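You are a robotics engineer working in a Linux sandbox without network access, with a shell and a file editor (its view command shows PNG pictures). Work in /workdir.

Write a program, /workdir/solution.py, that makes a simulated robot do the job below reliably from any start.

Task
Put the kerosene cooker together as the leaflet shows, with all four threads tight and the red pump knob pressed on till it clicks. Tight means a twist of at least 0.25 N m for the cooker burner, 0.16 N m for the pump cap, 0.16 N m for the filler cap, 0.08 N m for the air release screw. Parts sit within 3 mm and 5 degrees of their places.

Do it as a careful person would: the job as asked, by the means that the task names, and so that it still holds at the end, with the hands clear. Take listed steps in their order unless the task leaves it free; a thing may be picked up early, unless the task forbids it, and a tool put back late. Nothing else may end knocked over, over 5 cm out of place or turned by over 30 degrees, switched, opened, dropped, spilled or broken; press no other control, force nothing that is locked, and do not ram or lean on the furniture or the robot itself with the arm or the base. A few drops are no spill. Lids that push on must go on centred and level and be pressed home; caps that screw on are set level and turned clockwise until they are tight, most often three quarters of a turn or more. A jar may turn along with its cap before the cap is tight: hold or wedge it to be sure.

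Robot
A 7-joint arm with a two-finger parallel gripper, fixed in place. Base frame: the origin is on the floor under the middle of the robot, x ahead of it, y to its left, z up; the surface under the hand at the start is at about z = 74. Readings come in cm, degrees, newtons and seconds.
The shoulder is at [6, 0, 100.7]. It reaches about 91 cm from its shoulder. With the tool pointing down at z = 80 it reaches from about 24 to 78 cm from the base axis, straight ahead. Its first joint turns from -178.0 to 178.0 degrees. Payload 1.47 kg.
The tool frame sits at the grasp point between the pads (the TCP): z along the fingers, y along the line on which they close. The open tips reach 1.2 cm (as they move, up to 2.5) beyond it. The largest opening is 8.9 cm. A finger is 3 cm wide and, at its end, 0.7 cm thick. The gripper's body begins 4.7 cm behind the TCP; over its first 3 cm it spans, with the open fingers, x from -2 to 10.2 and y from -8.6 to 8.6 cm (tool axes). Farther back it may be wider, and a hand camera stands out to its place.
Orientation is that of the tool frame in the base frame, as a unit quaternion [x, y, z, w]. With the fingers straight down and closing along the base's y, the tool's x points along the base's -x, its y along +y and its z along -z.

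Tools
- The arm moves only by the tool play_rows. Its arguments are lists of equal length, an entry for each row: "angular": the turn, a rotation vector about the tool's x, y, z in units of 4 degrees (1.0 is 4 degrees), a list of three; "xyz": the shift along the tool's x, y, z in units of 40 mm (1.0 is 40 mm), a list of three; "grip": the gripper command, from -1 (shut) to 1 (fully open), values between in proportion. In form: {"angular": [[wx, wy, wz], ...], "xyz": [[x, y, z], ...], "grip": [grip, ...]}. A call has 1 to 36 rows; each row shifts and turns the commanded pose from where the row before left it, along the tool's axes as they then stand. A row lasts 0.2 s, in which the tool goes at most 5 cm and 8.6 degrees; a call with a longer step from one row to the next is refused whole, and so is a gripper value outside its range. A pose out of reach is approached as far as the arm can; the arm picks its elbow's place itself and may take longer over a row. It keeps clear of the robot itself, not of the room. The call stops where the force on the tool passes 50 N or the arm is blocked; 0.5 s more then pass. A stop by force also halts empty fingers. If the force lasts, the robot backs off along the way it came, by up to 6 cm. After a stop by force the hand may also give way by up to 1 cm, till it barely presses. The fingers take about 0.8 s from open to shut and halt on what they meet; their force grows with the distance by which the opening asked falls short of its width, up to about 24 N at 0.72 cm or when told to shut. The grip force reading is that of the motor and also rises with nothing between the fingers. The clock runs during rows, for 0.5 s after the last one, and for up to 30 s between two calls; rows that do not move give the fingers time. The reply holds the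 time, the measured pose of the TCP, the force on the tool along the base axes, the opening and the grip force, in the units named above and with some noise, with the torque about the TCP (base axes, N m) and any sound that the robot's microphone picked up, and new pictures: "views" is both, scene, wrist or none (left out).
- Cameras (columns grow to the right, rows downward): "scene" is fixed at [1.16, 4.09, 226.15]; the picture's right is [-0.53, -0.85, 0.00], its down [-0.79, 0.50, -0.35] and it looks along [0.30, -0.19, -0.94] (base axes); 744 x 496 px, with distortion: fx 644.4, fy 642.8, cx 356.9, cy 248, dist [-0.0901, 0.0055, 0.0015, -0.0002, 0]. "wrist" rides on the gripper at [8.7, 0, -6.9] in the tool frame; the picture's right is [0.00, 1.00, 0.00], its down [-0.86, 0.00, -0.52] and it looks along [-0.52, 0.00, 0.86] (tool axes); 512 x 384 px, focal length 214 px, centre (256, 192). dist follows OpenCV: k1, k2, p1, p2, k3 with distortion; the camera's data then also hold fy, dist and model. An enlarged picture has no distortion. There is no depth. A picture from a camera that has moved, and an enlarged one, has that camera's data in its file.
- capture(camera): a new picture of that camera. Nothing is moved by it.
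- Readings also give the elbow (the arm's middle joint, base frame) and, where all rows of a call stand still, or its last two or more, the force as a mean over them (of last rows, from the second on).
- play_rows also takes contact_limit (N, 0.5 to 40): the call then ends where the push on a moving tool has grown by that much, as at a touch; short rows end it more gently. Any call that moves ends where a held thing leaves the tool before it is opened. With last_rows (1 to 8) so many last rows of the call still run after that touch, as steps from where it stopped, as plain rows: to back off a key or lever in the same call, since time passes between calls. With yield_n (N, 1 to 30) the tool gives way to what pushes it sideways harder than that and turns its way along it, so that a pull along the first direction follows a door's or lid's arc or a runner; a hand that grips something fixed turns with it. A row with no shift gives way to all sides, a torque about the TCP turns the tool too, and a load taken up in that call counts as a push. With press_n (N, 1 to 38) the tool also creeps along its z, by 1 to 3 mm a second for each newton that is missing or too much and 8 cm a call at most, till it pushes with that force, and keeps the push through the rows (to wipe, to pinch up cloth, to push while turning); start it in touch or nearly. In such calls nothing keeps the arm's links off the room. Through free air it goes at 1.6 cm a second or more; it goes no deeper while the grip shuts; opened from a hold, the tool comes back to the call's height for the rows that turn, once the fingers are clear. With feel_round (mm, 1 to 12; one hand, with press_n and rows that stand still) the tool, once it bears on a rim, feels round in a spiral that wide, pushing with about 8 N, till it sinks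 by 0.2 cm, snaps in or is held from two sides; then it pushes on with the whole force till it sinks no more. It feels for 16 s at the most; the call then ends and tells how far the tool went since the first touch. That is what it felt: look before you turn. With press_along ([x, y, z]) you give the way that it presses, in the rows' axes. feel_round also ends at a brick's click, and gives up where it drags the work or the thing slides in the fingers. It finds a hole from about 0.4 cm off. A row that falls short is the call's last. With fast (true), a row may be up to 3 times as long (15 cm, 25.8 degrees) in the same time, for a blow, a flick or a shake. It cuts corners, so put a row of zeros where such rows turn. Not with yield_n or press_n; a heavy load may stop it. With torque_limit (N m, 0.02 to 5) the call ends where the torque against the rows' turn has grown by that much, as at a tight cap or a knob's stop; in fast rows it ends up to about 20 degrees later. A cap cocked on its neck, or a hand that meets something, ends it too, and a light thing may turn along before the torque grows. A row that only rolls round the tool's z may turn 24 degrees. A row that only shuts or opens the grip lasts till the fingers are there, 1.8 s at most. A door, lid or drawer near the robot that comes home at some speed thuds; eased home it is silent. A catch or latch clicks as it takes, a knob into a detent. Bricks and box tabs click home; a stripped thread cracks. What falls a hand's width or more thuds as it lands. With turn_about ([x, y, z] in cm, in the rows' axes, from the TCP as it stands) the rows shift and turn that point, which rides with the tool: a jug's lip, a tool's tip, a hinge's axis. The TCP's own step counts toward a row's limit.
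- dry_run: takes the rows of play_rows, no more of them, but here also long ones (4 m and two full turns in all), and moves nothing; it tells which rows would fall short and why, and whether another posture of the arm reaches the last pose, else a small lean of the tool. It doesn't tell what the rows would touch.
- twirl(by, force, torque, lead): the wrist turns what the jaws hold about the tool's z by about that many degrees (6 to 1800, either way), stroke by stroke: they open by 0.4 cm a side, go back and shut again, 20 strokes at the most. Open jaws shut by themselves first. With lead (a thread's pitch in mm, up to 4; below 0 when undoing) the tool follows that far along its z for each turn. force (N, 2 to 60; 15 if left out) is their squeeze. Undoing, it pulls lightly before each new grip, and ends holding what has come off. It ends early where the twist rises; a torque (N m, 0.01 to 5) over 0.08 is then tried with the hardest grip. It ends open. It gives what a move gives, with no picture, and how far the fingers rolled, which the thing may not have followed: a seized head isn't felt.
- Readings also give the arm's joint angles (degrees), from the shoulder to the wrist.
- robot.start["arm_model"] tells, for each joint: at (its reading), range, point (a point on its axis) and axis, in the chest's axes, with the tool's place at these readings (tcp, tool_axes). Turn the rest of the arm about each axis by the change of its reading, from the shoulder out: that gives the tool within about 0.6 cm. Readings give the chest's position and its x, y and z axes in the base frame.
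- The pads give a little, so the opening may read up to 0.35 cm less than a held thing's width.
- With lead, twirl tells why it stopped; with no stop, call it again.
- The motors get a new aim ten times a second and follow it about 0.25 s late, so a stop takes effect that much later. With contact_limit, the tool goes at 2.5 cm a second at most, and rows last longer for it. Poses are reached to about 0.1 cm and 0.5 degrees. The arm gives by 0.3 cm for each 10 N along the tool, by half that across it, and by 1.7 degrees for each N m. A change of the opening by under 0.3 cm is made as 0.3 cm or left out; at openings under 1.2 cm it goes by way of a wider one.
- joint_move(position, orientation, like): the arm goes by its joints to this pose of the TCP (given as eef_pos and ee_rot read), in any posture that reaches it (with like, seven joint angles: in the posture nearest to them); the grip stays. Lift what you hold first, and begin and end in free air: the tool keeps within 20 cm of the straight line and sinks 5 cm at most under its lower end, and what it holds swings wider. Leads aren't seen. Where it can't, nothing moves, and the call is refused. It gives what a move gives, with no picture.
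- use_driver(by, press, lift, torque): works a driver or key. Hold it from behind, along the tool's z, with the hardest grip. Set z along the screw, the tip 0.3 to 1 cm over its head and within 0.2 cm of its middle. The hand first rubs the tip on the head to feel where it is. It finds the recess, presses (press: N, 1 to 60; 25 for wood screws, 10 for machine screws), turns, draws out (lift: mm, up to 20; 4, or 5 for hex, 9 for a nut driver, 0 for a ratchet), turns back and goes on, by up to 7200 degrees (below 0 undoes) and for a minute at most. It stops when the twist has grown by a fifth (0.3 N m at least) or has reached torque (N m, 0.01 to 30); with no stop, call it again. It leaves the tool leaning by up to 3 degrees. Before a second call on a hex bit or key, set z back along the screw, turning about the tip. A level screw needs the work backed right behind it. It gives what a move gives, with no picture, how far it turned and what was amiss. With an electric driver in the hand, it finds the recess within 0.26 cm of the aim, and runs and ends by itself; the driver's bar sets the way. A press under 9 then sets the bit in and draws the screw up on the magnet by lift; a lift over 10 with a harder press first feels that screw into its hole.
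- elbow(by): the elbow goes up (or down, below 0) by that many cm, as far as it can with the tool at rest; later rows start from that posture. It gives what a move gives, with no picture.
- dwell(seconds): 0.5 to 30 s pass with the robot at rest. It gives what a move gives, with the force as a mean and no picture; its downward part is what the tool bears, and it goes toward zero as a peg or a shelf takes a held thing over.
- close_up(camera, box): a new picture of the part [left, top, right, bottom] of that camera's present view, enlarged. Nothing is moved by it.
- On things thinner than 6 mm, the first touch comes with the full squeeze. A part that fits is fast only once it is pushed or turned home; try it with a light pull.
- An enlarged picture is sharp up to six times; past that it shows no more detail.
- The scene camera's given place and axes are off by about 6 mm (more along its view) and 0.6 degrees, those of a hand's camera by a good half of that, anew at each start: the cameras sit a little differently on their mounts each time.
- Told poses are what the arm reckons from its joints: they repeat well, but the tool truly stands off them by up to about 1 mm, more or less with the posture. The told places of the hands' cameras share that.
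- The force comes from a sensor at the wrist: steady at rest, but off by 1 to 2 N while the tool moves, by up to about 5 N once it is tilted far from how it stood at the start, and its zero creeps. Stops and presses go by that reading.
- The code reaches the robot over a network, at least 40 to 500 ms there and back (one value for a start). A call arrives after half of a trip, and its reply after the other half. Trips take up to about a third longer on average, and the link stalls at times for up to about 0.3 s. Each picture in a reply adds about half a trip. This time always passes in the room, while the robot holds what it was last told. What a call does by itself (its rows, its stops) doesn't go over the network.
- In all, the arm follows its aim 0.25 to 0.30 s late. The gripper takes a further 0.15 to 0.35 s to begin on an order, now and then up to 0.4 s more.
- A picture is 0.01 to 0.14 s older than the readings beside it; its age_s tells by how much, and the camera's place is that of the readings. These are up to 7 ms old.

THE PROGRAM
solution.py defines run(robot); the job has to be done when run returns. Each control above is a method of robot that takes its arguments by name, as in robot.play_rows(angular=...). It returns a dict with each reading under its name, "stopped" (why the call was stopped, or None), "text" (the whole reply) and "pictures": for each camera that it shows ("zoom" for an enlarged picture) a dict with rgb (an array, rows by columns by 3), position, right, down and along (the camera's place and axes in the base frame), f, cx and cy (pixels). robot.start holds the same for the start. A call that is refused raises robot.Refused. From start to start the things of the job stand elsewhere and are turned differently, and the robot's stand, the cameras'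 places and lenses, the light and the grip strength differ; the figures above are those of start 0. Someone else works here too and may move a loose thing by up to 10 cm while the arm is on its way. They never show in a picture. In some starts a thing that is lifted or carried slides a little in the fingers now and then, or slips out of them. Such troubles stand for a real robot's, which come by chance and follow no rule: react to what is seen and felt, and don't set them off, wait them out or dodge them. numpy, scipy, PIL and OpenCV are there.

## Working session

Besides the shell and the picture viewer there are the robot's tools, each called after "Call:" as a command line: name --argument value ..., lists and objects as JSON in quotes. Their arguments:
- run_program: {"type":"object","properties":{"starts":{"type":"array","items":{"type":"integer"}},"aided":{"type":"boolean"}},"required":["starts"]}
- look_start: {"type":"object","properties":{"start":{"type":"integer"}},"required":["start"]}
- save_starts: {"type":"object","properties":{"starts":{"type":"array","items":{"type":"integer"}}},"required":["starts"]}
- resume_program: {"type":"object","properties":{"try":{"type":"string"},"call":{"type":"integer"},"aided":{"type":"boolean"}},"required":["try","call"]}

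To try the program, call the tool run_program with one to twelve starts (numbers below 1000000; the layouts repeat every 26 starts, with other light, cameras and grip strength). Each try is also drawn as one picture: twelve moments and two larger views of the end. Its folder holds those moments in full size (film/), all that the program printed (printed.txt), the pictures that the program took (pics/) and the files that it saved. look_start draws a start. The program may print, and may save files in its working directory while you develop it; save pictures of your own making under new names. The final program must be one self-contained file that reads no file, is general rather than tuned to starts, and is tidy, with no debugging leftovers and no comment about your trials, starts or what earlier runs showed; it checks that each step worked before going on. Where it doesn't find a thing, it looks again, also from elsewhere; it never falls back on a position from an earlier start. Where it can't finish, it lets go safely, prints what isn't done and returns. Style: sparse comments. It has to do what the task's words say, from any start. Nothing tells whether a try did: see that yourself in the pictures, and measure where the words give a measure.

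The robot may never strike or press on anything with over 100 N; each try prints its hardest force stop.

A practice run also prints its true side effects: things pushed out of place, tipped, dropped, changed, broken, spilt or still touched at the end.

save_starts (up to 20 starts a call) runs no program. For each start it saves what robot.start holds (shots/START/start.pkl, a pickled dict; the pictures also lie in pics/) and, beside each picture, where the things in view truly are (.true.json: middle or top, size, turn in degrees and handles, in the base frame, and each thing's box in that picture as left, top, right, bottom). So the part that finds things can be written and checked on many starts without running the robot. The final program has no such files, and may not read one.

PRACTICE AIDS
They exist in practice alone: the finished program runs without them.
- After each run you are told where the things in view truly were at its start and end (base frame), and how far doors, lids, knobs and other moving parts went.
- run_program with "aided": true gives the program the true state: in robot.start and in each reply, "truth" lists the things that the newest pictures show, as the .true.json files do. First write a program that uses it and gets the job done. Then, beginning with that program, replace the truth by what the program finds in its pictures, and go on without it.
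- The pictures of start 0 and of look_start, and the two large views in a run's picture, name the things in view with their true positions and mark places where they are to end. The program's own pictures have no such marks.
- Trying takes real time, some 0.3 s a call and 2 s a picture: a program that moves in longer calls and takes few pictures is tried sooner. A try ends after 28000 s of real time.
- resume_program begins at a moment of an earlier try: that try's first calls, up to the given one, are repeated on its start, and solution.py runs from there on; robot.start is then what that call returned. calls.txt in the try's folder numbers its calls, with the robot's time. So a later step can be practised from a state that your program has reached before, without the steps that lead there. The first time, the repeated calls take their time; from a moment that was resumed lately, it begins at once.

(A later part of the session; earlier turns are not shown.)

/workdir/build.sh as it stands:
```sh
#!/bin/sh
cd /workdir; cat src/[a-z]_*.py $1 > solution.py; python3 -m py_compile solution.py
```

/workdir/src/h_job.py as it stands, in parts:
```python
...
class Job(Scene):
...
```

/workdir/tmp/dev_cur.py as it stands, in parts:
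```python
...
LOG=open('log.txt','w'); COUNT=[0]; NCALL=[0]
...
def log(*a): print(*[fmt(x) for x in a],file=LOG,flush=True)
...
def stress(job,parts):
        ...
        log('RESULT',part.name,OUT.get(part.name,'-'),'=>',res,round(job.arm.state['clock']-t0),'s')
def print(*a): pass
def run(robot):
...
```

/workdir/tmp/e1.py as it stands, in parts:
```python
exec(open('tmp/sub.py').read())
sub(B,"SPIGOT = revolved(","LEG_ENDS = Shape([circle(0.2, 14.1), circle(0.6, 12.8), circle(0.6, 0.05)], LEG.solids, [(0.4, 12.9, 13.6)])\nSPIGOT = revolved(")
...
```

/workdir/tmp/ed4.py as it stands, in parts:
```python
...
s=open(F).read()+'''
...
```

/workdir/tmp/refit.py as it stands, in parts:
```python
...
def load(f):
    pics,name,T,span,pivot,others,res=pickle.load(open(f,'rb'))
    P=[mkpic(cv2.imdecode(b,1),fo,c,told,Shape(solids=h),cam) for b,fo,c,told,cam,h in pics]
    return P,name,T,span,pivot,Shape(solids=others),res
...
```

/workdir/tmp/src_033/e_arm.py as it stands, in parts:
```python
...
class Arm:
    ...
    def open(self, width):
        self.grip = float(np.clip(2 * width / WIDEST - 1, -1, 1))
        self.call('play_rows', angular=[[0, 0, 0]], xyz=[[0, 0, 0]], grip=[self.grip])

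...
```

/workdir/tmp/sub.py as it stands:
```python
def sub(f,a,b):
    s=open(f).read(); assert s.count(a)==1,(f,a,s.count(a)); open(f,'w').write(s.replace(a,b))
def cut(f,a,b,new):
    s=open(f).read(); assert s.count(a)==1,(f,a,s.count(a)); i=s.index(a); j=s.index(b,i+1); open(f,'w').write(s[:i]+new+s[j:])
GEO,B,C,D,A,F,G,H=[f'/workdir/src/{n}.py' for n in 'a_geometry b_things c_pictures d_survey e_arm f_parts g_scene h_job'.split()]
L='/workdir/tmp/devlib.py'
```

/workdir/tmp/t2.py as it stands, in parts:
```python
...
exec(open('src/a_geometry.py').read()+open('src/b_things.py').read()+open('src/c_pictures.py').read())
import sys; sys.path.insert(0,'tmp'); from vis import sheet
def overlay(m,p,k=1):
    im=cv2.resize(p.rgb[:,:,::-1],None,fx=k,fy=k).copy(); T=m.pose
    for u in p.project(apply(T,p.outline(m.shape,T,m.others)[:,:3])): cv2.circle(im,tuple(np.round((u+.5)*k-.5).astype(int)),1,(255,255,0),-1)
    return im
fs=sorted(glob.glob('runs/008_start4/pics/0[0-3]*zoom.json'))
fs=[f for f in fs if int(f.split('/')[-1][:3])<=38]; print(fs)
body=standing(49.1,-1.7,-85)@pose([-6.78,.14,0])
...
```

Call:
run_program --starts '[12,13,14,15,17,1]' --aided true

```text
start 12: the program crashed; ended at 6 s after 1 calls; force stops 0; side effects: none; picture: runs/043_start12/film.png
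truly, at the start (base frame, cm): kerosene cooker body middle [53.4, -8.1, 80.1], turned -101.0 degrees; spirit cup middle [38.7, 45.3, 74.7], turned -130.0 degrees; inner burner cap middle [36.2, 9.9, 75.2], turned -141.0 degrees; outer burner cap middle [57.2, 32.8, 75.6], turned -159.0 degrees; wind ring middle [37.9, 20.9, 75.3], turned -104.0 degrees; cooker leg middle [50.2, 31.0, 81.6], turned -91.0 degrees; cooker leg middle [50.1, 25.7, 81.6], turned -91.0 degrees; cooker leg middle [50.1, 20.3, 81.6], turned -91.0 degrees; cooker leg middle [50.0, 15.0, 81.6], turned -91.0 degrees; pan support middle [61.8, -42.3, 75.0], turned -82.0 degrees; pump plunger middle [46.1, -31.0, 79.5], turned -111.0 degrees; cooker burner middle [59.4, 15.4, 76.9], turned 87.0 degrees; pump cap middle [42.2, -49.6, 74.7], turned 12.0 degrees; pump knob middle [32.6, -34.0, 75.0], turned 23.0 degrees; filler cap middle [37.7, -29.8, 74.8], turned -92.0 degrees; air release screw middle [30.5, -21.6, 74.7], turned 115.0 degrees
truly, at the end (base frame, cm): kerosene cooker body middle [53.4, -8.1, 80.1], turned -101.0 degrees; spirit cup middle [38.7, 45.3, 74.7], turned -130.0 degrees; inner burner cap middle [36.2, 9.9, 75.2], turned -141.0 degrees; outer burner cap middle [57.2, 32.8, 75.6], turned -159.0 degrees; wind ring middle [37.9, 20.9, 75.3], turned -104.0 degrees; cooker leg middle [50.2, 31.0, 81.6], turned -91.0 degrees; cooker leg middle [50.1, 25.7, 81.6], turned -91.0 degrees; cooker leg middle [50.1, 20.3, 81.6], turned -91.0 degrees; cooker leg middle [50.0, 15.0, 81.6], turned -91.0 degrees; pan support middle [61.8, -42.3, 75.0], turned -82.0 degrees; pump plunger middle [46.1, -31.0, 79.5], turned -111.0 degrees; cooker burner middle [59.4, 15.4, 76.9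], turned 87.0 degrees; pump cap middle [42.2, -49.6, 74.7], turned 12.0 degrees; pump knob middle [32.6, -34.0, 75.0], turned 23.0 degrees; filler cap middle [37.7, -29.8, 74.8], turned -92.0 degrees; air release screw middle [30.5, -21.6, 74.7], turned 115.0 degrees
ne 1170, in travel
    stop = self.arm.follow(way) or self.arm.follow(landing, contact_limit=10)
           ~~~~~~~~~~~~~~~^^^^^
  File "solution.py", line 770, in follow
    reply = self.call(
        'play_rows', xyz=[(s[:3, 3] / 4).tolist() for s in steps], grip=[self.grip] * len(steps),
        angular=[(Rotation.from_matrix(s[:3, :3]).as_rotvec(degrees=True) / 4).tolist() for s in steps],
        **options)
  File "solution.py", line 1813, in call
    log('    .',NCALL[0],f"{r['clock']}s",name.replace('play_',''),len(k.get('xyz',[])) or '',{a:b for a,b in k.items() if a not in('xyz','angular','grip','position','orientation','like','seconds','press_along')} or '',r['eef_pos'],'F',r.get('mean force',r['wrist_force']),'M',r['moment'],'o',r['opening'],r['finger_force'],['q']+[round(x) for x in r['joint angles']] if len(k.get('xyz',[]))>8 and len(k)==3 or name in('joint_move','elbow') else '',extra or '')
    ~~~^^^^^^^^^^^^^^^^^^^^^^^^^^^^^^^^^^^^^^^^^^^^^^^^^^^^^^^^^^^^^^^^^^^^^^^^^^^^^^^^^^^^^^^^^^^^^^^^^^^^^^^^^^^^^^^^^^^^^^^^^^^^^^^^^^^^^^^^^^^^^^^^^^^^^^^^^^^^^^^^^^^^^^^^^^^^^^^^^^^^^^^^^^^^^^^^^^^^^^^^^^^^^^^^^^^^^^^^^^^^^^^^^^^^^^^^^^^^^^^^^^^^^^^^^^^^^^^^^^^^^^^^^^^^^^^^^^^^^^^^^^^^^^^^^^^^^^^^^^^^^^^^^^^^^^^^^^^^^^^^^^^^^^^^^^^^^^^^^^^^^^^^^^^^^^^^^^^^^^^^^^^^^^^^^^^^^^^^^^^^^^^^^^^^^^^^^^^^^^^^^^^^^^^^^^^^^^^^^^^^^^^^^^^^^^^^^^^^^^^^^^^^^^^^^^^^^^
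  File "solution.py", line 1797, in log
    def log(*a): print(*[fmt(x) for x in a],file=LOG,flush=True)
                 ~~~~~^^^^^^^^^^^^^^^^^^^^^^^^^^^^^^^^^^^^^^^^^^
TypeError: print() got an unexpected keyword argument 'file'

During handling of the above exception, another exception occurred:

Traceback (most recent call last):
  File "solution.py", line 1922, in run
    job=Job(Arm(robot)); job.prepare(); RNG[0]=np.random.default_rng(int(abs(job.where['body'][0,3])*1000))
                         ~~~~~~~~~~~^^
  File "solution.py", line 1863, in prep
    except Exception: log(traceback.format_exc()); raise
                      ~~~^^^^^^^^^^^^^^^^^^^^^^^^
  File "solution.py", line 1797, in log
    def log(*a): print(*[fmt(x) for x in a],file=LOG,flush=True)
                 ~~~~~^^^^^^^^^^^^^^^^^^^^^^^^^^^^^^^^^^^^^^^^^^
TypeError: print() got an unexpected keyword argument 'file'

start 13: the program crashed; ended at 6 s after 1 calls; force stops 0; side effects: none; picture: runs/043_start13/film.png
truly, at the start (base frame, cm): kerosene cooker body middle [41.4, -29.1, 80.1], turned -45.0 degrees; spirit cup middle [31.6, -9.1, 74.7], turned -136.0 degrees; inner burner cap middle [53.9, -14.1, 75.2], turned 17.0 degrees; outer burner cap middle [87.8, -3.6, 75.6], turned -106.0 degrees; wind ring middle [43.8, -5.0, 75.3], turned -172.0 degrees; cooker leg middle [73.1, -2.1, 81.6], turned -113.0 degrees; cooker leg middle [71.0, -7.0, 81.6], turned -113.0 degrees; cooker leg middle [68.8, -12.0, 81.6], turned -113.0 degrees; cooker leg middle [66.7, -16.8, 81.6], turned -113.0 degrees; pan support middle [18.8, -62.7, 75.0], turned -139.0 degrees; pump plunger middle [21.6, -38.0, 79.5], turned -159.0 degrees; cooker burner middle [60.5, 6.7,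 76.9], turned -107.0 degrees; pump cap middle [16.5, -44.0, 74.7], turned 119.0 degrees; pump knob middle [11.9, -33.9, 75.0], turned 152.0 degrees; filler cap middle [5.0, -44.8, 74.8], turned -97.0 degrees; air release screw middle [27.4, -48.3, 74.7], turned -147.0 degrees
truly, at the end (base frame, cm): kerosene cooker body middle [41.4, -29.1, 80.1], turned -45.0 degrees; spirit cup middle [31.6, -9.1, 74.7], turned -136.0 degrees; inner burner cap middle [53.9, -14.1, 75.2], turned 17.0 degrees; outer burner cap middle [87.8, -3.6, 75.6], turned -106.0 degrees; wind ring middle [43.8, -5.0, 75.3], turned -172.0 degrees; cooker leg middle [73.1, -2.1, 81.6], turned -113.0 degrees; cooker leg middle [71.0, -7.0, 81.6], turned -113.0 degrees; cooker leg middle [68.8, -12.0, 81.6], turned -113.0 degrees; cooker leg middle [66.7, -16.8, 81.6], turned -113.0 degrees; pan support middle [18.8, -62.7, 75.0], turned -139.0 degrees; pump plunger middle [21.6, -38.0, 79.5], turned -159.0 degrees; cooker burner middle [60.5, 6.7, 76.9], turned -107.0 degrees; pump cap middle [16.5, -44.0, 74.7], turned 119.0 degrees; pump knob middle [11.9, -33.9, 75.0], turned 152.0 degrees; filler cap middle [5.0, -44.8, 74.8], turned -97.0 degrees; air release screw middle [27.4, -48.3, 74.7], turned -147.0 degrees
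ne 1170, in travel
    stop = self.arm.follow(way) or self.arm.follow(landing, contact_limit=10)
           ~~~~~~~~~~~~~~~^^^^^
  File "solution.py", line 770, in follow
    reply = self.call(
        'play_rows', xyz=[(s[:3, 3] / 4).tolist() for s in steps], grip=[self.grip] * len(steps),
        angular=[(Rotation.from_matrix(s[:3, :3]).as_rotvec(degrees=True) / 4).tolist() for s in steps],
        **options)
  File "solution.py", line 1813, in call
    log('    .',NCALL[0],f"{r['clock']}s",name.replace('play_',''),len(k.get('xyz',[])) or '',{a:b for a,b in k.items() if a not in('xyz','angular','grip','position','orientation','like','seconds','press_along')} or '',r['eef_pos'],'F',r.get('mean force',r['wrist_force']),'M',r['moment'],'o',r['opening'],r['finger_force'],['q']+[round(x) for x in r['joint angles']] if len(k.get('xyz',[]))>8 and len(k)==3 or name in('joint_move','elbow') else '',extra or '')
    ~~~^^^^^^^^^^^^^^^^^^^^^^^^^^^^^^^^^^^^^^^^^^^^^^^^^^^^^^^^^^^^^^^^^^^^^^^^^^^^^^^^^^^^^^^^^^^^^^^^^^^^^^^^^^^^^^^^^^^^^^^^^^^^^^^^^^^^^^^^^^^^^^^^^^^^^^^^^^^^^^^^^^^^^^^^^^^^^^^^^^^^^^^^^^^^^^^^^^^^^^^^^^^^^^^^^^^^^^^^^^^^^^^^^^^^^^^^^^^^^^^^^^^^^^^^^^^^^^^^^^^^^^^^^^^^^^^^^^^^^^^^^^^^^^^^^^^^^^^^^^^^^^^^^^^^^^^^^^^^^^^^^^^^^^^^^^^^^^^^^^^^^^^^^^^^^^^^^^^^^^^^^^^^^^^^^^^^^^^^^^^^^^^^^^^^^^^^^^^^^^^^^^^^^^^^^^^^^^^^^^^^^^^^^^^^^^^^^^^^^^^^^^^^^^^^^^^^^^
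  File "solution.py", line 1797, in log
    def log(*a): print(*[fmt(x) for x in a],file=LOG,flush=True)
                 ~~~~~^^^^^^^^^^^^^^^^^^^^^^^^^^^^^^^^^^^^^^^^^^
TypeError: print() got an unexpected keyword argument 'file'

During handling of the above exception, another exception occurred:

Traceback (most recent call last):
  File "solution.py", line 1922, in run
    job=Job(Arm(robot)); job.prepare(); RNG[0]=np.random.default_rng(int(abs(job.where['body'][0,3])*1000))
                         ~~~~~~~~~~~^^
  File "solution.py", line 1863, in prep
    except Exception: log(traceback.format_exc()); raise
                      ~~~^^^^^^^^^^^^^^^^^^^^^^^^
  File "solution.py", line 1797, in log
    def log(*a): print(*[fmt(x) for x in a],file=LOG,flush=True)
                 ~~~~~^^^^^^^^^^^^^^^^^^^^^^^^^^^^^^^^^^^^^^^^^^
TypeError: print() got an unexpected keyword argument 'file'

start 14: the program crashed; ended at 5 s after 1 calls; force stops 0; side effects: none; picture: runs/043_start14/film.png
truly, at the start (base frame, cm): kerosene cooker body middle [39.5, 40.9, 80.1], turned -133.0 degrees; spirit cup middle [13.8, 39.2, 74.7], turned -106.0 degrees; inner burner cap middle [34.5, 58.2, 75.2], turned 148.0 degrees; outer burner cap middle [3.0, 57.1, 75.6], turned 27.0 degrees; wind ring middle [6.3, 68.0, 75.3], turned -124.0 degrees; cooker leg middle [16.2, 61.3, 81.6], turned -51.0 degrees; cooker leg middle [19.6, 57.2, 81.6], turned -51.0 degrees; cooker leg middle [23.0, 53.0, 81.6], turned -51.0 degrees; cooker leg middle [26.3, 48.9, 81.6], turned -51.0 degrees; pan support middle [60.7, 18.9, 75.0], turned -24.0 degrees; pump plunger middle [47.0, 8.4, 79.5], turned -38.0 degrees; cooker burner middle [22.2, 28.5, 76.9], turned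 -31.0 degrees; pump cap middle [50.6, 1.6, 74.7], turned 89.0 degrees; pump knob middle [32.8, 18.1, 75.0], turned 132.0 degrees; filler cap middle [35.1, 13.2, 74.8], turned 145.0 degrees; air release screw middle [65.1, -13.7, 74.7], turned 84.0 degrees
truly, at the end (base frame, cm): kerosene cooker body middle [39.5, 40.9, 80.1], turned -133.0 degrees; spirit cup middle [13.8, 39.2, 74.7], turned -106.0 degrees; inner burner cap middle [34.5, 58.2, 75.2], turned 148.0 degrees; outer burner cap middle [3.0, 57.1, 75.6], turned 27.0 degrees; wind ring middle [6.3, 68.0, 75.3], turned -124.0 degrees; cooker leg middle [16.2, 61.3, 81.6], turned -51.0 degrees; cooker leg middle [19.6, 57.2, 81.6], turned -51.0 degrees; cooker leg middle [23.0, 53.0, 81.6], turned -51.0 degrees; cooker leg middle [26.3, 48.9, 81.6], turned -51.0 degrees; pan support middle [60.7, 18.9, 75.0], turned -24.0 degrees; pump plunger middle [47.0, 8.4, 79.5], turned -38.0 degrees; cooker burner middle [22.2, 28.5, 76.9], turned -31.0 degrees; pump cap middle [50.6, 1.6, 74.7], turned 89.0 degrees; pump knob middle [32.8, 18.1, 75.0], turned 132.0 degrees; filler cap middle [35.1, 13.2, 74.8], turned 145.0 degrees; air release screw middle [65.1, -13.7, 74.7], turned 84.0 degrees
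ne 1170, in travel
    stop = self.arm.follow(way) or self.arm.follow(landing, contact_limit=10)
           ~~~~~~~~~~~~~~~^^^^^
  File "solution.py", line 770, in follow
    reply = self.call(
        'play_rows', xyz=[(s[:3, 3] / 4).tolist() for s in steps], grip=[self.grip] * len(steps),
        angular=[(Rotation.from_matrix(s[:3, :3]).as_rotvec(degrees=True) / 4).tolist() for s in steps],
        **options)
  File "solution.py", line 1813, in call
    log('    .',NCALL[0],f"{r['clock']}s",name.replace('play_',''),len(k.get('xyz',[])) or '',{a:b for a,b in k.items() if a not in('xyz','angular','grip','position','orientation','like','seconds','press_along')} or '',r['eef_pos'],'F',r.get('mean force',r['wrist_force']),'M',r['moment'],'o',r['opening'],r['finger_force'],['q']+[round(x) for x in r['joint angles']] if len(k.get('xyz',[]))>8 and len(k)==3 or name in('joint_move','elbow') else '',extra or '')
    ~~~^^^^^^^^^^^^^^^^^^^^^^^^^^^^^^^^^^^^^^^^^^^^^^^^^^^^^^^^^^^^^^^^^^^^^^^^^^^^^^^^^^^^^^^^^^^^^^^^^^^^^^^^^^^^^^^^^^^^^^^^^^^^^^^^^^^^^^^^^^^^^^^^^^^^^^^^^^^^^^^^^^^^^^^^^^^^^^^^^^^^^^^^^^^^^^^^^^^^^^^^^^^^^^^^^^^^^^^^^^^^^^^^^^^^^^^^^^^^^^^^^^^^^^^^^^^^^^^^^^^^^^^^^^^^^^^^^^^^^^^^^^^^^^^^^^^^^^^^^^^^^^^^^^^^^^^^^^^^^^^^^^^^^^^^^^^^^^^^^^^^^^^^^^^^^^^^^^^^^^^^^^^^^^^^^^^^^^^^^^^^^^^^^^^^^^^^^^^^^^^^^^^^^^^^^^^^^^^^^^^^^^^^^^^^^^^^^^^^^^^^^^^^^^^^^^^^^^
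  File "solution.py", line 1797, in log
    def log(*a): print(*[fmt(x) for x in a],file=LOG,flush=True)
                 ~~~~~^^^^^^^^^^^^^^^^^^^^^^^^^^^^^^^^^^^^^^^^^^
TypeError: print() got an unexpected keyword argument 'file'

During handling of the above exception, another exception occurred:

Traceback (most recent call last):
  File "solution.py", line 1922, in run
    job=Job(Arm(robot)); job.prepare(); RNG[0]=np.random.default_rng(int(abs(job.where['body'][0,3])*1000))
                         ~~~~~~~~~~~^^
  File "solution.py", line 1863, in prep
    except Exception: log(traceback.format_exc()); raise
                      ~~~^^^^^^^^^^^^^^^^^^^^^^^^
  File "solution.py", line 1797, in log
    def log(*a): print(*[fmt(x) for x in a],file=LOG,flush=True)
                 ~~~~~^^^^^^^^^^^^^^^^^^^^^^^^^^^^^^^^^^^^^^^^^^
TypeError: print() got an unexpected keyword argument 'file'

start 15: the program crashed; ended at 5 s after 1 calls; force stops 0; side effects: none; picture: runs/043_start15/film.png
truly, at the start (base frame, cm): kerosene cooker body middle [39.0, 41.6, 80.1], turned 131.0 degrees; spirit cup middle [23.5, 28.7, 74.7], turned -117.0 degrees; inner burner cap middle [14.4, 37.7, 75.2], turned 108.0 degrees; outer burner cap middle [8.2, 47.8, 75.6], turned 61.0 degrees; wind ring middle [-5.9, 57.5, 75.3], turned 169.0 degrees; cooker leg middle [7.8, 65.7, 81.6], turned -47.0 degrees; cooker leg middle [11.4, 61.8, 81.6], turned -47.0 degrees; cooker leg middle [15.1, 57.9, 81.6], turned -47.0 degrees; cooker leg middle [18.7, 54.0, 81.6], turned -47.0 degrees; pan support middle [65.3, 17.8, 75.0], turned 150.0 degrees; pump plunger middle [34.7, 15.7, 79.5], turned -42.0 degrees; cooker burner middle [27.6, 65.7, 76.9], turned -114.0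 degrees; pump cap middle [29.8, 21.4, 74.7], turned -12.0 degrees; pump knob middle [53.7, 28.8, 75.0], turned -108.0 degrees; filler cap middle [48.1, 3.9, 74.8], turned 130.0 degrees; air release screw middle [66.7, -0.2, 74.7], turned -155.0 degrees
truly, at the end (base frame, cm): kerosene cooker body middle [39.0, 41.6, 80.1], turned 131.0 degrees; spirit cup middle [23.5, 28.7, 74.7], turned -117.0 degrees; inner burner cap middle [14.4, 37.7, 75.2], turned 108.0 degrees; outer burner cap middle [8.2, 47.8, 75.6], turned 61.0 degrees; wind ring middle [-5.9, 57.5, 75.3], turned 169.0 degrees; cooker leg middle [7.8, 65.7, 81.6], turned -47.0 degrees; cooker leg middle [11.4, 61.8, 81.6], turned -47.0 degrees; cooker leg middle [15.1, 57.9, 81.6], turned -47.0 degrees; cooker leg middle [18.7, 54.0, 81.6], turned -47.0 degrees; pan support middle [65.3, 17.8, 75.0], turned 150.0 degrees; pump plunger middle [34.7, 15.7, 79.5], turned -42.0 degrees; cooker burner middle [27.6, 65.7, 76.9], turned -114.0 degrees; pump cap middle [29.8, 21.4, 74.7], turned -12.0 degrees; pump knob middle [53.7, 28.8, 75.0], turned -108.0 degrees; filler cap middle [48.1, 3.9, 74.8], turned 130.0 degrees; air release screw middle [66.7, -0.2, 74.7], turned -155.0 degrees
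ne 1170, in travel
    stop = self.arm.follow(way) or self.arm.follow(landing, contact_limit=10)
           ~~~~~~~~~~~~~~~^^^^^
  File "solution.py", line 770, in follow
    reply = self.call(
        'play_rows', xyz=[(s[:3, 3] / 4).tolist() for s in steps], grip=[self.grip] * len(steps),
        angular=[(Rotation.from_matrix(s[:3, :3]).as_rotvec(degrees=True) / 4).tolist() for s in steps],
        **options)
  File "solution.py", line 1813, in call
    log('    .',NCALL[0],f"{r['clock']}s",name.replace('play_',''),len(k.get('xyz',[])) or '',{a:b for a,b in k.items() if a not in('xyz','angular','grip','position','orientation','like','seconds','press_along')} or '',r['eef_pos'],'F',r.get('mean force',r['wrist_force']),'M',r['moment'],'o',r['opening'],r['finger_force'],['q']+[round(x) for x in r['joint angles']] if len(k.get('xyz',[]))>8 and len(k)==3 or name in('joint_move','elbow') else '',extra or '')
    ~~~^^^^^^^^^^^^^^^^^^^^^^^^^^^^^^^^^^^^^^^^^^^^^^^^^^^^^^^^^^^^^^^^^^^^^^^^^^^^^^^^^^^^^^^^^^^^^^^^^^^^^^^^^^^^^^^^^^^^^^^^^^^^^^^^^^^^^^^^^^^^^^^^^^^^^^^^^^^^^^^^^^^^^^^^^^^^^^^^^^^^^^^^^^^^^^^^^^^^^^^^^^^^^^^^^^^^^^^^^^^^^^^^^^^^^^^^^^^^^^^^^^^^^^^^^^^^^^^^^^^^^^^^^^^^^^^^^^^^^^^^^^^^^^^^^^^^^^^^^^^^^^^^^^^^^^^^^^^^^^^^^^^^^^^^^^^^^^^^^^^^^^^^^^^^^^^^^^^^^^^^^^^^^^^^^^^^^^^^^^^^^^^^^^^^^^^^^^^^^^^^^^^^^^^^^^^^^^^^^^^^^^^^^^^^^^^^^^^^^^^^^^^^^^^^^^^^^^
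  File "solution.py", line 1797, in log
    def log(*a): print(*[fmt(x) for x in a],file=LOG,flush=True)
                 ~~~~~^^^^^^^^^^^^^^^^^^^^^^^^^^^^^^^^^^^^^^^^^^
TypeError: print() got an unexpected keyword argument 'file'

During handling of the above exception, another exception occurred:

Traceback (most recent call last):
  File "solution.py", line 1922, in run
    job=Job(Arm(robot)); job.prepare(); RNG[0]=np.random.default_rng(int(abs(job.where['body'][0,3])*1000))
                         ~~~~~~~~~~~^^
  File "solution.py", line 1863, in prep
    except Exception: log(traceback.format_exc()); raise
                      ~~~^^^^^^^^^^^^^^^^^^^^^^^^
  File "solution.py", line 1797, in log
    def log(*a): print(*[fmt(x) for x in a],file=LOG,flush=True)
                 ~~~~~^^^^^^^^^^^^^^^^^^^^^^^^^^^^^^^^^^^^^^^^^^
TypeError: print() got an unexpected keyword argument 'file'

start 17: the program crashed; ended at 5 s after 1 calls; force stops 0; side effects: none; picture: runs/043_start17/film.png
truly, at the start (base frame, cm): kerosene cooker body middle [39.8, 41.7, 80.1], turned 129.0 degrees; spirit cup middle [22.4, 32.5, 74.7], turned 173.0 degrees; inner burner cap middle [16.6, 47.7, 75.2], turned -159.0 degrees; outer burner cap middle [29.3, 73.5, 75.6], turned -176.0 degrees; wind ring middle [-6.3, 73.8, 75.3], turned 155.0 degrees; cooker leg middle [8.9, 66.8, 81.6], turned -35.0 degrees; cooker leg middle [13.2, 63.8, 81.6], turned -35.0 degrees; cooker leg middle [17.6, 60.7, 81.6], turned -35.0 degrees; cooker leg middle [22.0, 57.6, 81.6], turned -35.0 degrees; pan support middle [69.8, 22.3, 75.0], turned -117.0 degrees; pump plunger middle [53.4, 15.5, 79.5], turned -50.0 degrees; cooker burner middle [11.9, 52.4, 76.9], turned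 42.0 degrees; pump cap middle [27.2, 22.3, 74.7], turned -31.0 degrees; pump knob middle [48.4, 0.9, 75.0], turned 125.0 degrees; filler cap middle [63.9, -0.6, 74.8], turned 131.0 degrees; air release screw middle [55.7, 28.3, 74.7], turned 40.0 degrees
truly, at the end (base frame, cm): kerosene cooker body middle [39.8, 41.7, 80.1], turned 129.0 degrees; spirit cup middle [22.4, 32.5, 74.7], turned 173.0 degrees; inner burner cap middle [16.6, 47.7, 75.2], turned -159.0 degrees; outer burner cap middle [29.3, 73.5, 75.6], turned -176.0 degrees; wind ring middle [-6.3, 73.8, 75.3], turned 155.0 degrees; cooker leg middle [8.9, 66.8, 81.6], turned -35.0 degrees; cooker leg middle [13.2, 63.8, 81.6], turned -35.0 degrees; cooker leg middle [17.6, 60.7, 81.6], turned -35.0 degrees; cooker leg middle [22.0, 57.6, 81.6], turned -35.0 degrees; pan support middle [69.8, 22.3, 75.0], turned -117.0 degrees; pump plunger middle [53.4, 15.5, 79.5], turned -50.0 degrees; cooker burner middle [11.9, 52.4, 76.9], turned 42.0 degrees; pump cap middle [27.2, 22.3, 74.7], turned -31.0 degrees; pump knob middle [48.4, 0.9, 75.0], turned 125.0 degrees; filler cap middle [63.9, -0.6, 74.8], turned 131.0 degrees; air release screw middle [55.7, 28.3, 74.7], turned 40.0 degrees
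ne 1170, in travel
    stop = self.arm.follow(way) or self.arm.follow(landing, contact_limit=10)
           ~~~~~~~~~~~~~~~^^^^^
  File "solution.py", line 770, in follow
    reply = self.call(
        'play_rows', xyz=[(s[:3, 3] / 4).tolist() for s in steps], grip=[self.grip] * len(steps),
        angular=[(Rotation.from_matrix(s[:3, :3]).as_rotvec(degrees=True) / 4).tolist() for s in steps],
        **options)
  File "solution.py", line 1813, in call
    log('    .',NCALL[0],f"{r['clock']}s",name.replace('play_',''),len(k.get('xyz',[])) or '',{a:b for a,b in k.items() if a not in('xyz','angular','grip','position','orientation','like','seconds','press_along')} or '',r['eef_pos'],'F',r.get('mean force',r['wrist_force']),'M',r['moment'],'o',r['opening'],r['finger_force'],['q']+[round(x) for x in r['joint angles']] if len(k.get('xyz',[]))>8 and len(k)==3 or name in('joint_move','elbow') else '',extra or '')
    ~~~^^^^^^^^^^^^^^^^^^^^^^^^^^^^^^^^^^^^^^^^^^^^^^^^^^^^^^^^^^^^^^^^^^^^^^^^^^^^^^^^^^^^^^^^^^^^^^^^^^^^^^^^^^^^^^^^^^^^^^^^^^^^^^^^^^^^^^^^^^^^^^^^^^^^^^^^^^^^^^^^^^^^^^^^^^^^^^^^^^^^^^^^^^^^^^^^^^^^^^^^^^^^^^^^^^^^^^^^^^^^^^^^^^^^^^^^^^^^^^^^^^^^^^^^^^^^^^^^^^^^^^^^^^^^^^^^^^^^^^^^^^^^^^^^^^^^^^^^^^^^^^^^^^^^^^^^^^^^^^^^^^^^^^^^^^^^^^^^^^^^^^^^^^^^^^^^^^^^^^^^^^^^^^^^^^^^^^^^^^^^^^^^^^^^^^^^^^^^^^^^^^^^^^^^^^^^^^^^^^^^^^^^^^^^^^^^^^^^^^^^^^^^^^^^^^^^^^
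  File "solution.py", line 1797, in log
    def log(*a): print(*[fmt(x) for x in a],file=LOG,flush=True)
                 ~~~~~^^^^^^^^^^^^^^^^^^^^^^^^^^^^^^^^^^^^^^^^^^
TypeError: print() got an unexpected keyword argument 'file'

During handling of the above exception, another exception occurred:

Traceback (most recent call last):
  File "solution.py", line 1922, in run
    job=Job(Arm(robot)); job.prepare(); RNG[0]=np.random.default_rng(int(abs(job.where['body'][0,3])*1000))
                         ~~~~~~~~~~~^^
  File "solution.py", line 1863, in prep
    except Exception: log(traceback.format_exc()); raise
                      ~~~^^^^^^^^^^^^^^^^^^^^^^^^
  File "solution.py", line 1797, in log
    def log(*a): print(*[fmt(x) for x in a],file=LOG,flush=True)
                 ~~~~~^^^^^^^^^^^^^^^^^^^^^^^^^^^^^^^^^^^^^^^^^^
TypeError: print() got an unexpected keyword argument 'file'

start 1: the program crashed; ended at 6 s after 1 calls; force stops 0; side effects: none; picture: runs/043_start1/film.png
truly, at the start (base frame, cm): kerosene cooker body middle [68.4, -3.7, 80.1], turned -72.0 degrees; spirit cup middle [47.8, -4.6, 74.7], turned -156.0 degrees; inner burner cap middle [50.1, 17.2, 75.2], turned 4.0 degrees; outer burner cap middle [84.3, 25.6, 75.6], turned -160.0 degrees; wind ring middle [47.3, 42.5, 75.3], turned -120.0 degrees; cooker leg middle [61.7, 34.5, 81.6], turned -80.0 degrees; cooker leg middle [62.6, 29.2, 81.6], turned -80.0 degrees; cooker leg middle [63.5, 23.9, 81.6], turned -80.0 degrees; cooker leg middle [64.3, 18.7, 81.6], turned -80.0 degrees; pan support middle [68.3, -33.0, 75.0], turned -83.0 degrees; pump plunger middle [48.4, -29.2, 79.5], turned -102.0 degrees; cooker burner middle [47.3, 4.5, 76.9], turned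 -155.0 degrees; pump cap middle [49.6, -46.9, 74.7], turned 13.0 degrees; pump knob middle [48.2, -12.9, 75.0], turned -160.0 degrees; filler cap middle [70.9, -51.3, 74.8], turned 133.0 degrees; air release screw middle [46.7, -19.0, 74.7], turned -161.0 degrees
truly, at the end (base frame, cm): kerosene cooker body middle [68.4, -3.7, 80.1], turned -72.0 degrees; spirit cup middle [47.8, -4.6, 74.7], turned -156.0 degrees; inner burner cap middle [50.1, 17.2, 75.2], turned 4.0 degrees; outer burner cap middle [84.3, 25.6, 75.6], turned -160.0 degrees; wind ring middle [47.3, 42.5, 75.3], turned -120.0 degrees; cooker leg middle [61.7, 34.5, 81.6], turned -80.0 degrees; cooker leg middle [62.6, 29.2, 81.6], turned -80.0 degrees; cooker leg middle [63.5, 23.9, 81.6], turned -80.0 degrees; cooker leg middle [64.3, 18.7, 81.6], turned -80.0 degrees; pan support middle [68.3, -33.0, 75.0], turned -83.0 degrees; pump plunger middle [48.4, -29.2, 79.5], turned -102.0 degrees; cooker burner middle [47.3, 4.5, 76.9], turned -155.0 degrees; pump cap middle [49.6, -46.9, 74.7], turned 13.0 degrees; pump knob middle [48.2, -12.9, 75.0], turned -160.0 degrees; filler cap middle [70.9, -51.3, 74.8], turned 133.0 degrees; air release screw middle [46.7, -19.0, 74.7], turned -161.0 degrees
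ne 1170, in travel
    stop = self.arm.follow(way) or self.arm.follow(landing, contact_limit=10)
           ~~~~~~~~~~~~~~~^^^^^
  File "solution.py", line 770, in follow
    reply = self.call(
        'play_rows', xyz=[(s[:3, 3] / 4).tolist() for s in steps], grip=[self.grip] * len(steps),
        angular=[(Rotation.from_matrix(s[:3, :3]).as_rotvec(degrees=True) / 4).tolist() for s in steps],
        **options)
  File "solution.py", line 1813, in call
    log('    .',NCALL[0],f"{r['clock']}s",name.replace('play_',''),len(k.get('xyz',[])) or '',{a:b for a,b in k.items() if a not in('xyz','angular','grip','position','orientation','like','seconds','press_along')} or '',r['eef_pos'],'F',r.get('mean force',r['wrist_force']),'M',r['moment'],'o',r['opening'],r['finger_force'],['q']+[round(x) for x in r['joint angles']] if len(k.get('xyz',[]))>8 and len(k)==3 or name in('joint_move','elbow') else '',extra or '')
    ~~~^^^^^^^^^^^^^^^^^^^^^^^^^^^^^^^^^^^^^^^^^^^^^^^^^^^^^^^^^^^^^^^^^^^^^^^^^^^^^^^^^^^^^^^^^^^^^^^^^^^^^^^^^^^^^^^^^^^^^^^^^^^^^^^^^^^^^^^^^^^^^^^^^^^^^^^^^^^^^^^^^^^^^^^^^^^^^^^^^^^^^^^^^^^^^^^^^^^^^^^^^^^^^^^^^^^^^^^^^^^^^^^^^^^^^^^^^^^^^^^^^^^^^^^^^^^^^^^^^^^^^^^^^^^^^^^^^^^^^^^^^^^^^^^^^^^^^^^^^^^^^^^^^^^^^^^^^^^^^^^^^^^^^^^^^^^^^^^^^^^^^^^^^^^^^^^^^^^^^^^^^^^^^^^^^^^^^^^^^^^^^^^^^^^^^^^^^^^^^^^^^^^^^^^^^^^^^^^^^^^^^^^^^^^^^^^^^^^^^^^^^^^^^^^^^^^^^^
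  File "solution.py", line 1797, in log
    def log(*a): print(*[fmt(x) for x in a],file=LOG,flush=True)
                 ~~~~~^^^^^^^^^^^^^^^^^^^^^^^^^^^^^^^^^^^^^^^^^^
TypeError: print() got an unexpected keyword argument 'file'

During handling of the above exception, another exception occurred:

Traceback (most recent call last):
  File "solution.py", line 1922, in run
    job=Job(Arm(robot)); job.prepare(); RNG[0]=np.random.default_rng(int(abs(job.where['body'][0,3])*1000))
                         ~~~~~~~~~~~^^
  File "solution.py", line 1863, in prep
    except Exception: log(traceback.format_exc()); raise
                      ~~~^^^^^^^^^^^^^^^^^^^^^^^^
  File "solution.py", line 1797, in log
    def log(*a): print(*[fmt(x) for x in a],file=LOG,flush=True)
                 ~~~~~^^^^^^^^^^^^^^^^^^^^^^^^^^^^^^^^^^^^^^^^^^
TypeError: print() got an unexpected keyword argument 'file'
```

```bash
cd /workdir && python3 - <<'EOT'
exec(open('tmp/sub.py').read())
S='/workdir/tmp/stress.py'
cut(S,'def print(*a): pass','    job=Job(','''import sys
def run(robot):
    sys.stdout=LOG
    try: main(robot)
    except BaseException: log(traceback.format_exc())
def main(robot):
''')
EOT
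cat tmp/devlib.py tmp/stress.py > tmp/dev_cur.py; ./build.sh tmp/dev_cur.py; python3 - <<'EOT'
import pickle,solution as s
class R:
    Refused=KeyError
    start=pickle.load(open('shots/0/start.pkl','rb'))
    def play_rows(self,**k): return dict(self.start,stopped=None)
    def joint_move(self,**k): return dict(self.start,stopped=None)
s.run(R())
EOT
tail -3 log.txt | cut -c1-200; rm -f log.txt
```

```text
    raise Trouble('the arm does not get to its goal')
solution.Trouble: the arm does not get to its goal
```

Call:
run_program --starts '[12,13,14,15,17,1]' --aided true

```text
start 12: the program ran to its end; ended at 2927 s after 1871 calls; force stops 0; side effects: none; picture: runs/044_start12/film.png
truly, at the start (base frame, cm): kerosene cooker body middle [53.4, -8.1, 80.1], turned -101.0 degrees; spirit cup middle [38.7, 45.3, 74.7], turned -130.0 degrees; inner burner cap middle [36.2, 9.9, 75.2], turned -141.0 degrees; outer burner cap middle [57.2, 32.8, 75.6], turned -159.0 degrees; wind ring middle [37.9, 20.9, 75.3], turned -104.0 degrees; cooker leg middle [50.2, 31.0, 81.6], turned -91.0 degrees; cooker leg middle [50.1, 25.7, 81.6], turned -91.0 degrees; cooker leg middle [50.1, 20.3, 81.6], turned -91.0 degrees; cooker leg middle [50.0, 15.0, 81.6], turned -91.0 degrees; pan support middle [61.8, -42.3, 75.0], turned -82.0 degrees; pump plunger middle [46.1, -31.0, 79.5], turned -111.0 degrees; cooker burner middle [59.4, 15.4, 76.9], turned 87.0 degrees; pump cap middle [42.2, -49.6, 74.7], turned 12.0 degrees; pump knob middle [32.6, -34.0, 75.0], turned 23.0 degrees; filler cap middle [37.7, -29.8, 74.8], turned -92.0 degrees; air release screw middle [30.5, -21.6, 74.7], turned 115.0 degrees
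truly, at the end (base frame, cm): kerosene cooker body middle [53.4, -8.1, 80.1], turned -101.0 degrees; spirit cup middle [54.7, -1.5, 79.9], turned 109.0 degrees; inner burner cap middle [36.2, 9.9, 75.2], turned -141.0 degrees; outer burner cap middle [57.2, 32.8, 75.6], turned -159.0 degrees; wind ring middle [37.9, 20.9, 75.3], turned -104.0 degrees; cooker leg middle [60.6, -10.3, 82.2], turned 135.0 degrees; cooker leg middle [45.9, -7.4, 82.2], turned -132.0 degrees; cooker leg middle [63.5, 4.4, 82.2], turned -116.0 degrees; cooker leg middle [48.8, 7.3, 82.2], turned -101.0 degrees; pan support middle [54.8, -1.4, 89.0], turned -11.0 degrees; pump plunger middle [46.9, -30.5, 82.9], turned -117.0 degrees; cooker burner middle [54.0, 3.6, 76.3], turned 46.0 degrees; pump cap middle [42.2, -49.6, 74.7], turned 12.0 degrees; pump knob middle [32.6, -34.0, 75.0], turned 23.0 degrees; filler cap middle [51.0, -18.3, 85.9], turned -68.0 degrees; air release screw middle [44.9, -17.1, 86.5], turned -116.0 degrees

start 13: the program ran to its end; ended at 4558 s after 2785 calls; force stops 0; side effects: none; picture: runs/044_start13/film.png
truly, at the start (base frame, cm): kerosene cooker body middle [41.4, -29.1, 80.1], turned -45.0 degrees; spirit cup middle [31.6, -9.1, 74.7], turned -136.0 degrees; inner burner cap middle [53.9, -14.1, 75.2], turned 17.0 degrees; outer burner cap middle [87.8, -3.6, 75.6], turned -106.0 degrees; wind ring middle [43.8, -5.0, 75.3], turned -172.0 degrees; cooker leg middle [73.1, -2.1, 81.6], turned -113.0 degrees; cooker leg middle [71.0, -7.0, 81.6], turned -113.0 degrees; cooker leg middle [68.8, -12.0, 81.6], turned -113.0 degrees; cooker leg middle [66.7, -16.8, 81.6], turned -113.0 degrees; pan support middle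 [18.8, -62.7, 75.0], turned -139.0 degrees; pump plunger middle [21.6, -38.0, 79.5], turned -159.0 degrees; cooker burner middle [60.5, 6.7, 76.9], turned -107.0 degrees; pump cap middle [16.5, -44.0, 74.7], turned 119.0 degrees; pump knob middle [11.9, -33.9, 75.0], turned 152.0 degrees; filler cap middle [5.0, -44.8, 74.8], turned -97.0 degrees; air release screw middle [27.4, -48.3, 74.7], turned -147.0 degrees
truly, at the end (base frame, cm): kerosene cooker body middle [41.4, -29.1, 80.1], turned -45.0 degrees; spirit cup middle [36.7, -24.3, 79.9], turned -167.0 degrees; inner burner cap middle [36.9, -16.9, 75.2], turned 91.0 degrees; outer burner cap middle [69.2, -17.0, 79.2], turned -108.0 degrees; wind ring middle [36.7, -24.4, 85.1], turned 158.0 degrees; cooker leg middle [47.3, -24.3, 82.2], turned 116.0 degrees; cooker leg middle [36.7, -34.9, 82.2], turned -79.0 degrees; cooker leg middle [48.3, 8.4, 74.6], turned 77.0 degrees; cooker leg middle [26.1, -24.3, 82.2], turned -150.0 degrees; pan support middle [18.8, -62.7, 75.0], turned -139.0 degrees; pump plunger middle [52.8, -23.7, 75.0], turned 163.0 degrees; cooker burner middle [36.7, -24.3, 82.4], turned -45.0 degrees; pump cap middle [16.5, -44.0, 74.7], turned 119.0 degrees; pump knob middle [11.9, -33.9, 75.0], turned 152.0 degrees; filler cap middle [48.5, -36.8, 85.9], turned 19.0 degrees; air release screw middle [44.1, -41.2, 86.5], turned -136.0 degrees

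start 14: the program ran to its end; ended at 7054 s after 3894 calls; force stops 0; side effects: none; picture: runs/044_start14/film.png
truly, at the start (base frame, cm): kerosene cooker body middle [39.5, 40.9, 80.1], turned -133.0 degrees; spirit cup middle [13.8, 39.2, 74.7], turned -106.0 degrees; inner burner cap middle [34.5, 58.2, 75.2], turned 148.0 degrees; outer burner cap middle [3.0, 57.1, 75.6], turned 27.0 degrees; wind ring middle [6.3, 68.0, 75.3], turned -124.0 degrees; cooker leg middle [16.2, 61.3, 81.6], turned -51.0 degrees; cooker leg middle [19.6, 57.2, 81.6], turned -51.0 degrees; cooker leg middle [23.0, 53.0, 81.6], turned -51.0 degrees; cooker leg middle [26.3, 48.9, 81.6], turned -51.0 degrees; pan support middle [60.7, 18.9, 75.0], turned -24.0 degrees; pump plunger middle [47.0, 8.4, 79.5], turned -38.0 degrees; cooker burner middle [22.2, 28.5, 76.9], turned -31.0 degrees; pump cap middle [50.6, 1.6, 74.7], turned 89.0 degrees; pump knob middle [32.8, 18.1, 75.0], turned 132.0 degrees; filler cap middle [35.1, 13.2, 74.8], turned 145.0 degrees; air release screw middle [65.1, -13.7, 74.7], turned 84.0 degrees
truly, at the end (base frame, cm): kerosene cooker body middle [39.5, 40.9, 80.1], turned -133.0 degrees; spirit cup middle [28.6, 44.1, 76.7], turned -133.0 degrees; inner burner cap middle [34.5, 58.2, 75.2], turned 148.0 degrees; outer burner cap middle [3.0, 57.1, 75.6], turned 27.0 degrees; wind ring middle [6.3, 68.0, 75.3], turned -124.0 degrees; cooker leg middle [44.5, 35.2, 82.2], turned 99.0 degrees; cooker leg middle [33.5, 45.4, 82.2], turned -58.0 degrees; cooker leg middle [54.7, 46.2, 82.2], turned -73.0 degrees; pan support middle [44.1, 45.8, 89.0], turned 47.0 degrees; pump plunger middle [53.5, -6.5, 74.8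], turned -94.0 degrees; cooker burner middle [17.6, 7.5, 7.5], turned 133.0 degrees; pump cap middle [50.6, 1.6, 74.7], turned 89.0 degrees; pump knob middle [32.4, 18.1, 75.0], turned 132.0 degrees; filler cap middle [35.0, 17.9, 75.6], turned -95.0 degrees; air release screw middle [44.2, 26.6, 75.3], turned -60.0 degrees; wooden plunger holder middle [47.0, 8.4, 76.0], turned -38.0 degrees

start 15: the program ran to its end; ended at 6486 s after 4343 calls; force stops 0; side effects: ps plunger on the floor; picture: runs/044_start15/film.png
truly, at the start (base frame, cm): kerosene cooker body middle [39.0, 41.6, 80.1], turned 131.0 degrees; spirit cup middle [23.5, 28.7, 74.7], turned -117.0 degrees; inner burner cap middle [14.4, 37.7, 75.2], turned 108.0 degrees; outer burner cap middle [8.2, 47.8, 75.6], turned 61.0 degrees; wind ring middle [-5.9, 57.5, 75.3], turned 169.0 degrees; cooker leg middle [7.8, 65.7, 81.6], turned -47.0 degrees; cooker leg middle [11.4, 61.8, 81.6], turned -47.0 degrees; cooker leg middle [15.1, 57.9, 81.6], turned -47.0 degrees; cooker leg middle [18.7, 54.0, 81.6], turned -47.0 degrees; pan support middle [65.3, 17.8, 75.0], turned 150.0 degrees; pump plunger middle [34.7, 15.7, 79.5], turned -42.0 degrees; cooker burner middle [27.6, 65.7, 76.9], turned -114.0 degrees; pump cap middle [29.8, 21.4, 74.7], turned -12.0 degrees; pump knob middle [53.7, 28.8, 75.0], turned -108.0 degrees; filler cap middle [48.1, 3.9, 74.8], turned 130.0 degrees; air release screw middle [66.7, -0.2, 74.7], turned -155.0 degrees
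truly, at the end (base frame, cm): kerosene cooker body middle [39.0, 41.6, 80.1], turned 131.0 degrees; spirit cup middle [43.4, 36.5, 79.9], turned -137.0 degrees; inner burner cap middle [37.7, 38.2, 75.2], turned 72.0 degrees; outer burner cap middle [27.8, 54.0, 75.9], turned 9.0 degrees; wind ring middle [43.4, 36.4, 85.1], turned -152.0 degrees; cooker leg middle [32.9, 37.3, 82.2], turned -79.0 degrees; cooker leg middle [44.2, 47.1, 82.2], turned -66.0 degrees; cooker leg middle [0.7, 50.7, 74.6], turned -174.0 degrees; cooker leg middle [54.0, 35.8, 82.2], turned -61.0 degrees; pan support middle [65.3, 17.8, 75.0], turned 150.0 degrees; cooker burner middle [43.5, 36.5, 82.4], turned -65.0 degrees; pump cap middle [29.8, 21.4, 74.7], turned -12.0 degrees; pump knob middle [48.1, 16.1, 75.0], turned -132.0 degrees; filler cap middle [32.5, 49.8, 85.9], turned -177.0 degrees; air release screw middle [53.9, 26.4, 74.8], turned -106.0 degrees; leaflet middle [55.1, 63.4, 87.3], turned -51.0 degrees

start 17: the program ran to its end; ended at 3240 s after 1918 calls; force stops 0; side effects: none; picture: runs/044_start17/film.png
truly, at the start (base frame, cm): kerosene cooker body middle [39.8, 41.7, 80.1], turned 129.0 degrees; spirit cup middle [22.4, 32.5, 74.7], turned 173.0 degrees; inner burner cap middle [16.6, 47.7, 75.2], turned -159.0 degrees; outer burner cap middle [29.3, 73.5, 75.6], turned -176.0 degrees; wind ring middle [-6.3, 73.8, 75.3], turned 155.0 degrees; cooker leg middle [8.9, 66.8, 81.6], turned -35.0 degrees; cooker leg middle [13.2, 63.8, 81.6], turned -35.0 degrees; cooker leg middle [17.6, 60.7, 81.6], turned -35.0 degrees; cooker leg middle [22.0, 57.6, 81.6], turned -35.0 degrees; pan support middle [69.8, 22.3, 75.0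], turned -117.0 degrees; pump plunger middle [53.4, 15.5, 79.5], turned -50.0 degrees; cooker burner middle [11.9, 52.4, 76.9], turned 42.0 degrees; pump cap middle [27.2, 22.3, 74.7], turned -31.0 degrees; pump knob middle [48.4, 0.9, 75.0], turned 125.0 degrees; filler cap middle [63.9, -0.6, 74.8], turned 131.0 degrees; air release screw middle [55.7, 28.3, 74.7], turned 40.0 degrees
truly, at the end (base frame, cm): kerosene cooker body middle [39.8, 41.7, 80.1], turned 129.0 degrees; spirit cup middle [44.0, 36.4, 79.9], turned -172.0 degrees; outer burner cap middle [44.0, 36.4, 85.7], turned 145.0 degrees; wind ring middle [43.9, 36.3, 85.1], turned 89.0 degrees; cooker leg middle [33.4, 37.6, 82.2], turned -65.0 degrees; cooker leg middle [45.2, 46.9, 82.2], turned -66.0 degrees; cooker leg middle [42.8, 25.9, 82.2], turned -110.0 degrees; cooker leg middle [54.5, 35.2, 82.2], turned -16.0 degrees; pan support middle [44.0, 36.4, 89.0], turned -142.0 degrees; pump plunger middle [28.6, 46.1, 84.9], turned -6.0 degrees; cooker burner middle [44.0, 36.4, 82.4], turned 123.0 degrees; pump cap middle [28.6, 46.1, 86.0], turned 1.0 degrees; pump knob middle [43.3, 30.3, 74.9], turned 118.0 degrees; filler cap middle [33.6, 50.1, 85.9], turned 165.0 degrees; air release screw middle [38.5, 54.0, 86.5], turned -36.0 degrees; wooden plunger holder middle [53.4, 15.5, 76.0], turned -50.0 degrees

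start 1: the program ran to its end; ended at 6064 s after 3257 calls; force stops 0; side effects: ps knob on the floor; picture: runs/044_start1/film.png
truly, at the start (base frame, cm): kerosene cooker body middle [68.4, -3.7, 80.1], turned -72.0 degrees; spirit cup middle [47.8, -4.6, 74.7], turned -156.0 degrees; inner burner cap middle [50.1, 17.2, 75.2], turned 4.0 degrees; outer burner cap middle [84.3, 25.6, 75.6], turned -160.0 degrees; wind ring middle [47.3, 42.5, 75.3], turned -120.0 degrees; cooker leg middle [61.7, 34.5, 81.6], turned -80.0 degrees; cooker leg middle [62.6, 29.2, 81.6], turned -80.0 degrees; cooker leg middle [63.5, 23.9, 81.6], turned -80.0 degrees; cooker leg middle [64.3, 18.7, 81.6], turned -80.0 degrees; pan support middle [68.3, -33.0, 75.0], turned -83.0 degrees; pump plunger middle [48.4, -29.2, 79.5], turned -102.0 degrees; cooker burner middle [47.3, 4.5, 76.9], turned -155.0 degrees; pump cap middle [49.6, -46.9, 74.7], turned 13.0 degrees; pump knob middle [48.2, -12.9, 75.0], turned -160.0 degrees; filler cap middle [70.9, -51.3, 74.8], turned 133.0 degrees; air release screw middle [46.7, -19.0, 74.7], turned -161.0 degrees
truly, at the end (base frame, cm): kerosene cooker body middle [65.7, -3.2, 80.1], turned -76.0 degrees; spirit cup middle [60.5, -0.7, 75.3], turned -134.0 degrees; inner burner cap middle [64.2, 3.4, 85.3], turned 55.0 degrees; outer burner cap middle [70.1, 0.0, 76.3], turned -142.0 degrees; wind ring middle [64.2, 3.5, 85.1], turned -173.0 degrees; cooker leg middle [73.2, -2.2, 82.2], turned -106.0 degrees; cooker leg middle [66.8, 9.9, 77.0], turned -175.0 degrees; cooker leg middle [69.7, 12.4, 82.2], turned -91.0 degrees; cooker leg middle [55.1, 8.9, 82.2], turned 75.0 degrees; pan support middle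 [68.3, -33.0, 75.0], turned -83.0 degrees; cooker burner middle [64.2, 3.4, 82.4], turned -156.0 degrees; pump cap middle [74.0, -11.9, 86.0], turned 14.0 degrees; pump knob middle [37.5, -10.3, 0.9], turned -153.0 degrees; filler cap middle [67.8, -13.4, 85.9], turned -3.0 degrees; air release screw middle [56.4, 18.9, 75.3], turned 111.0 degrees; wooden plunger holder middle [48.4, -29.2, 76.0], turned -102.0 degrees
```

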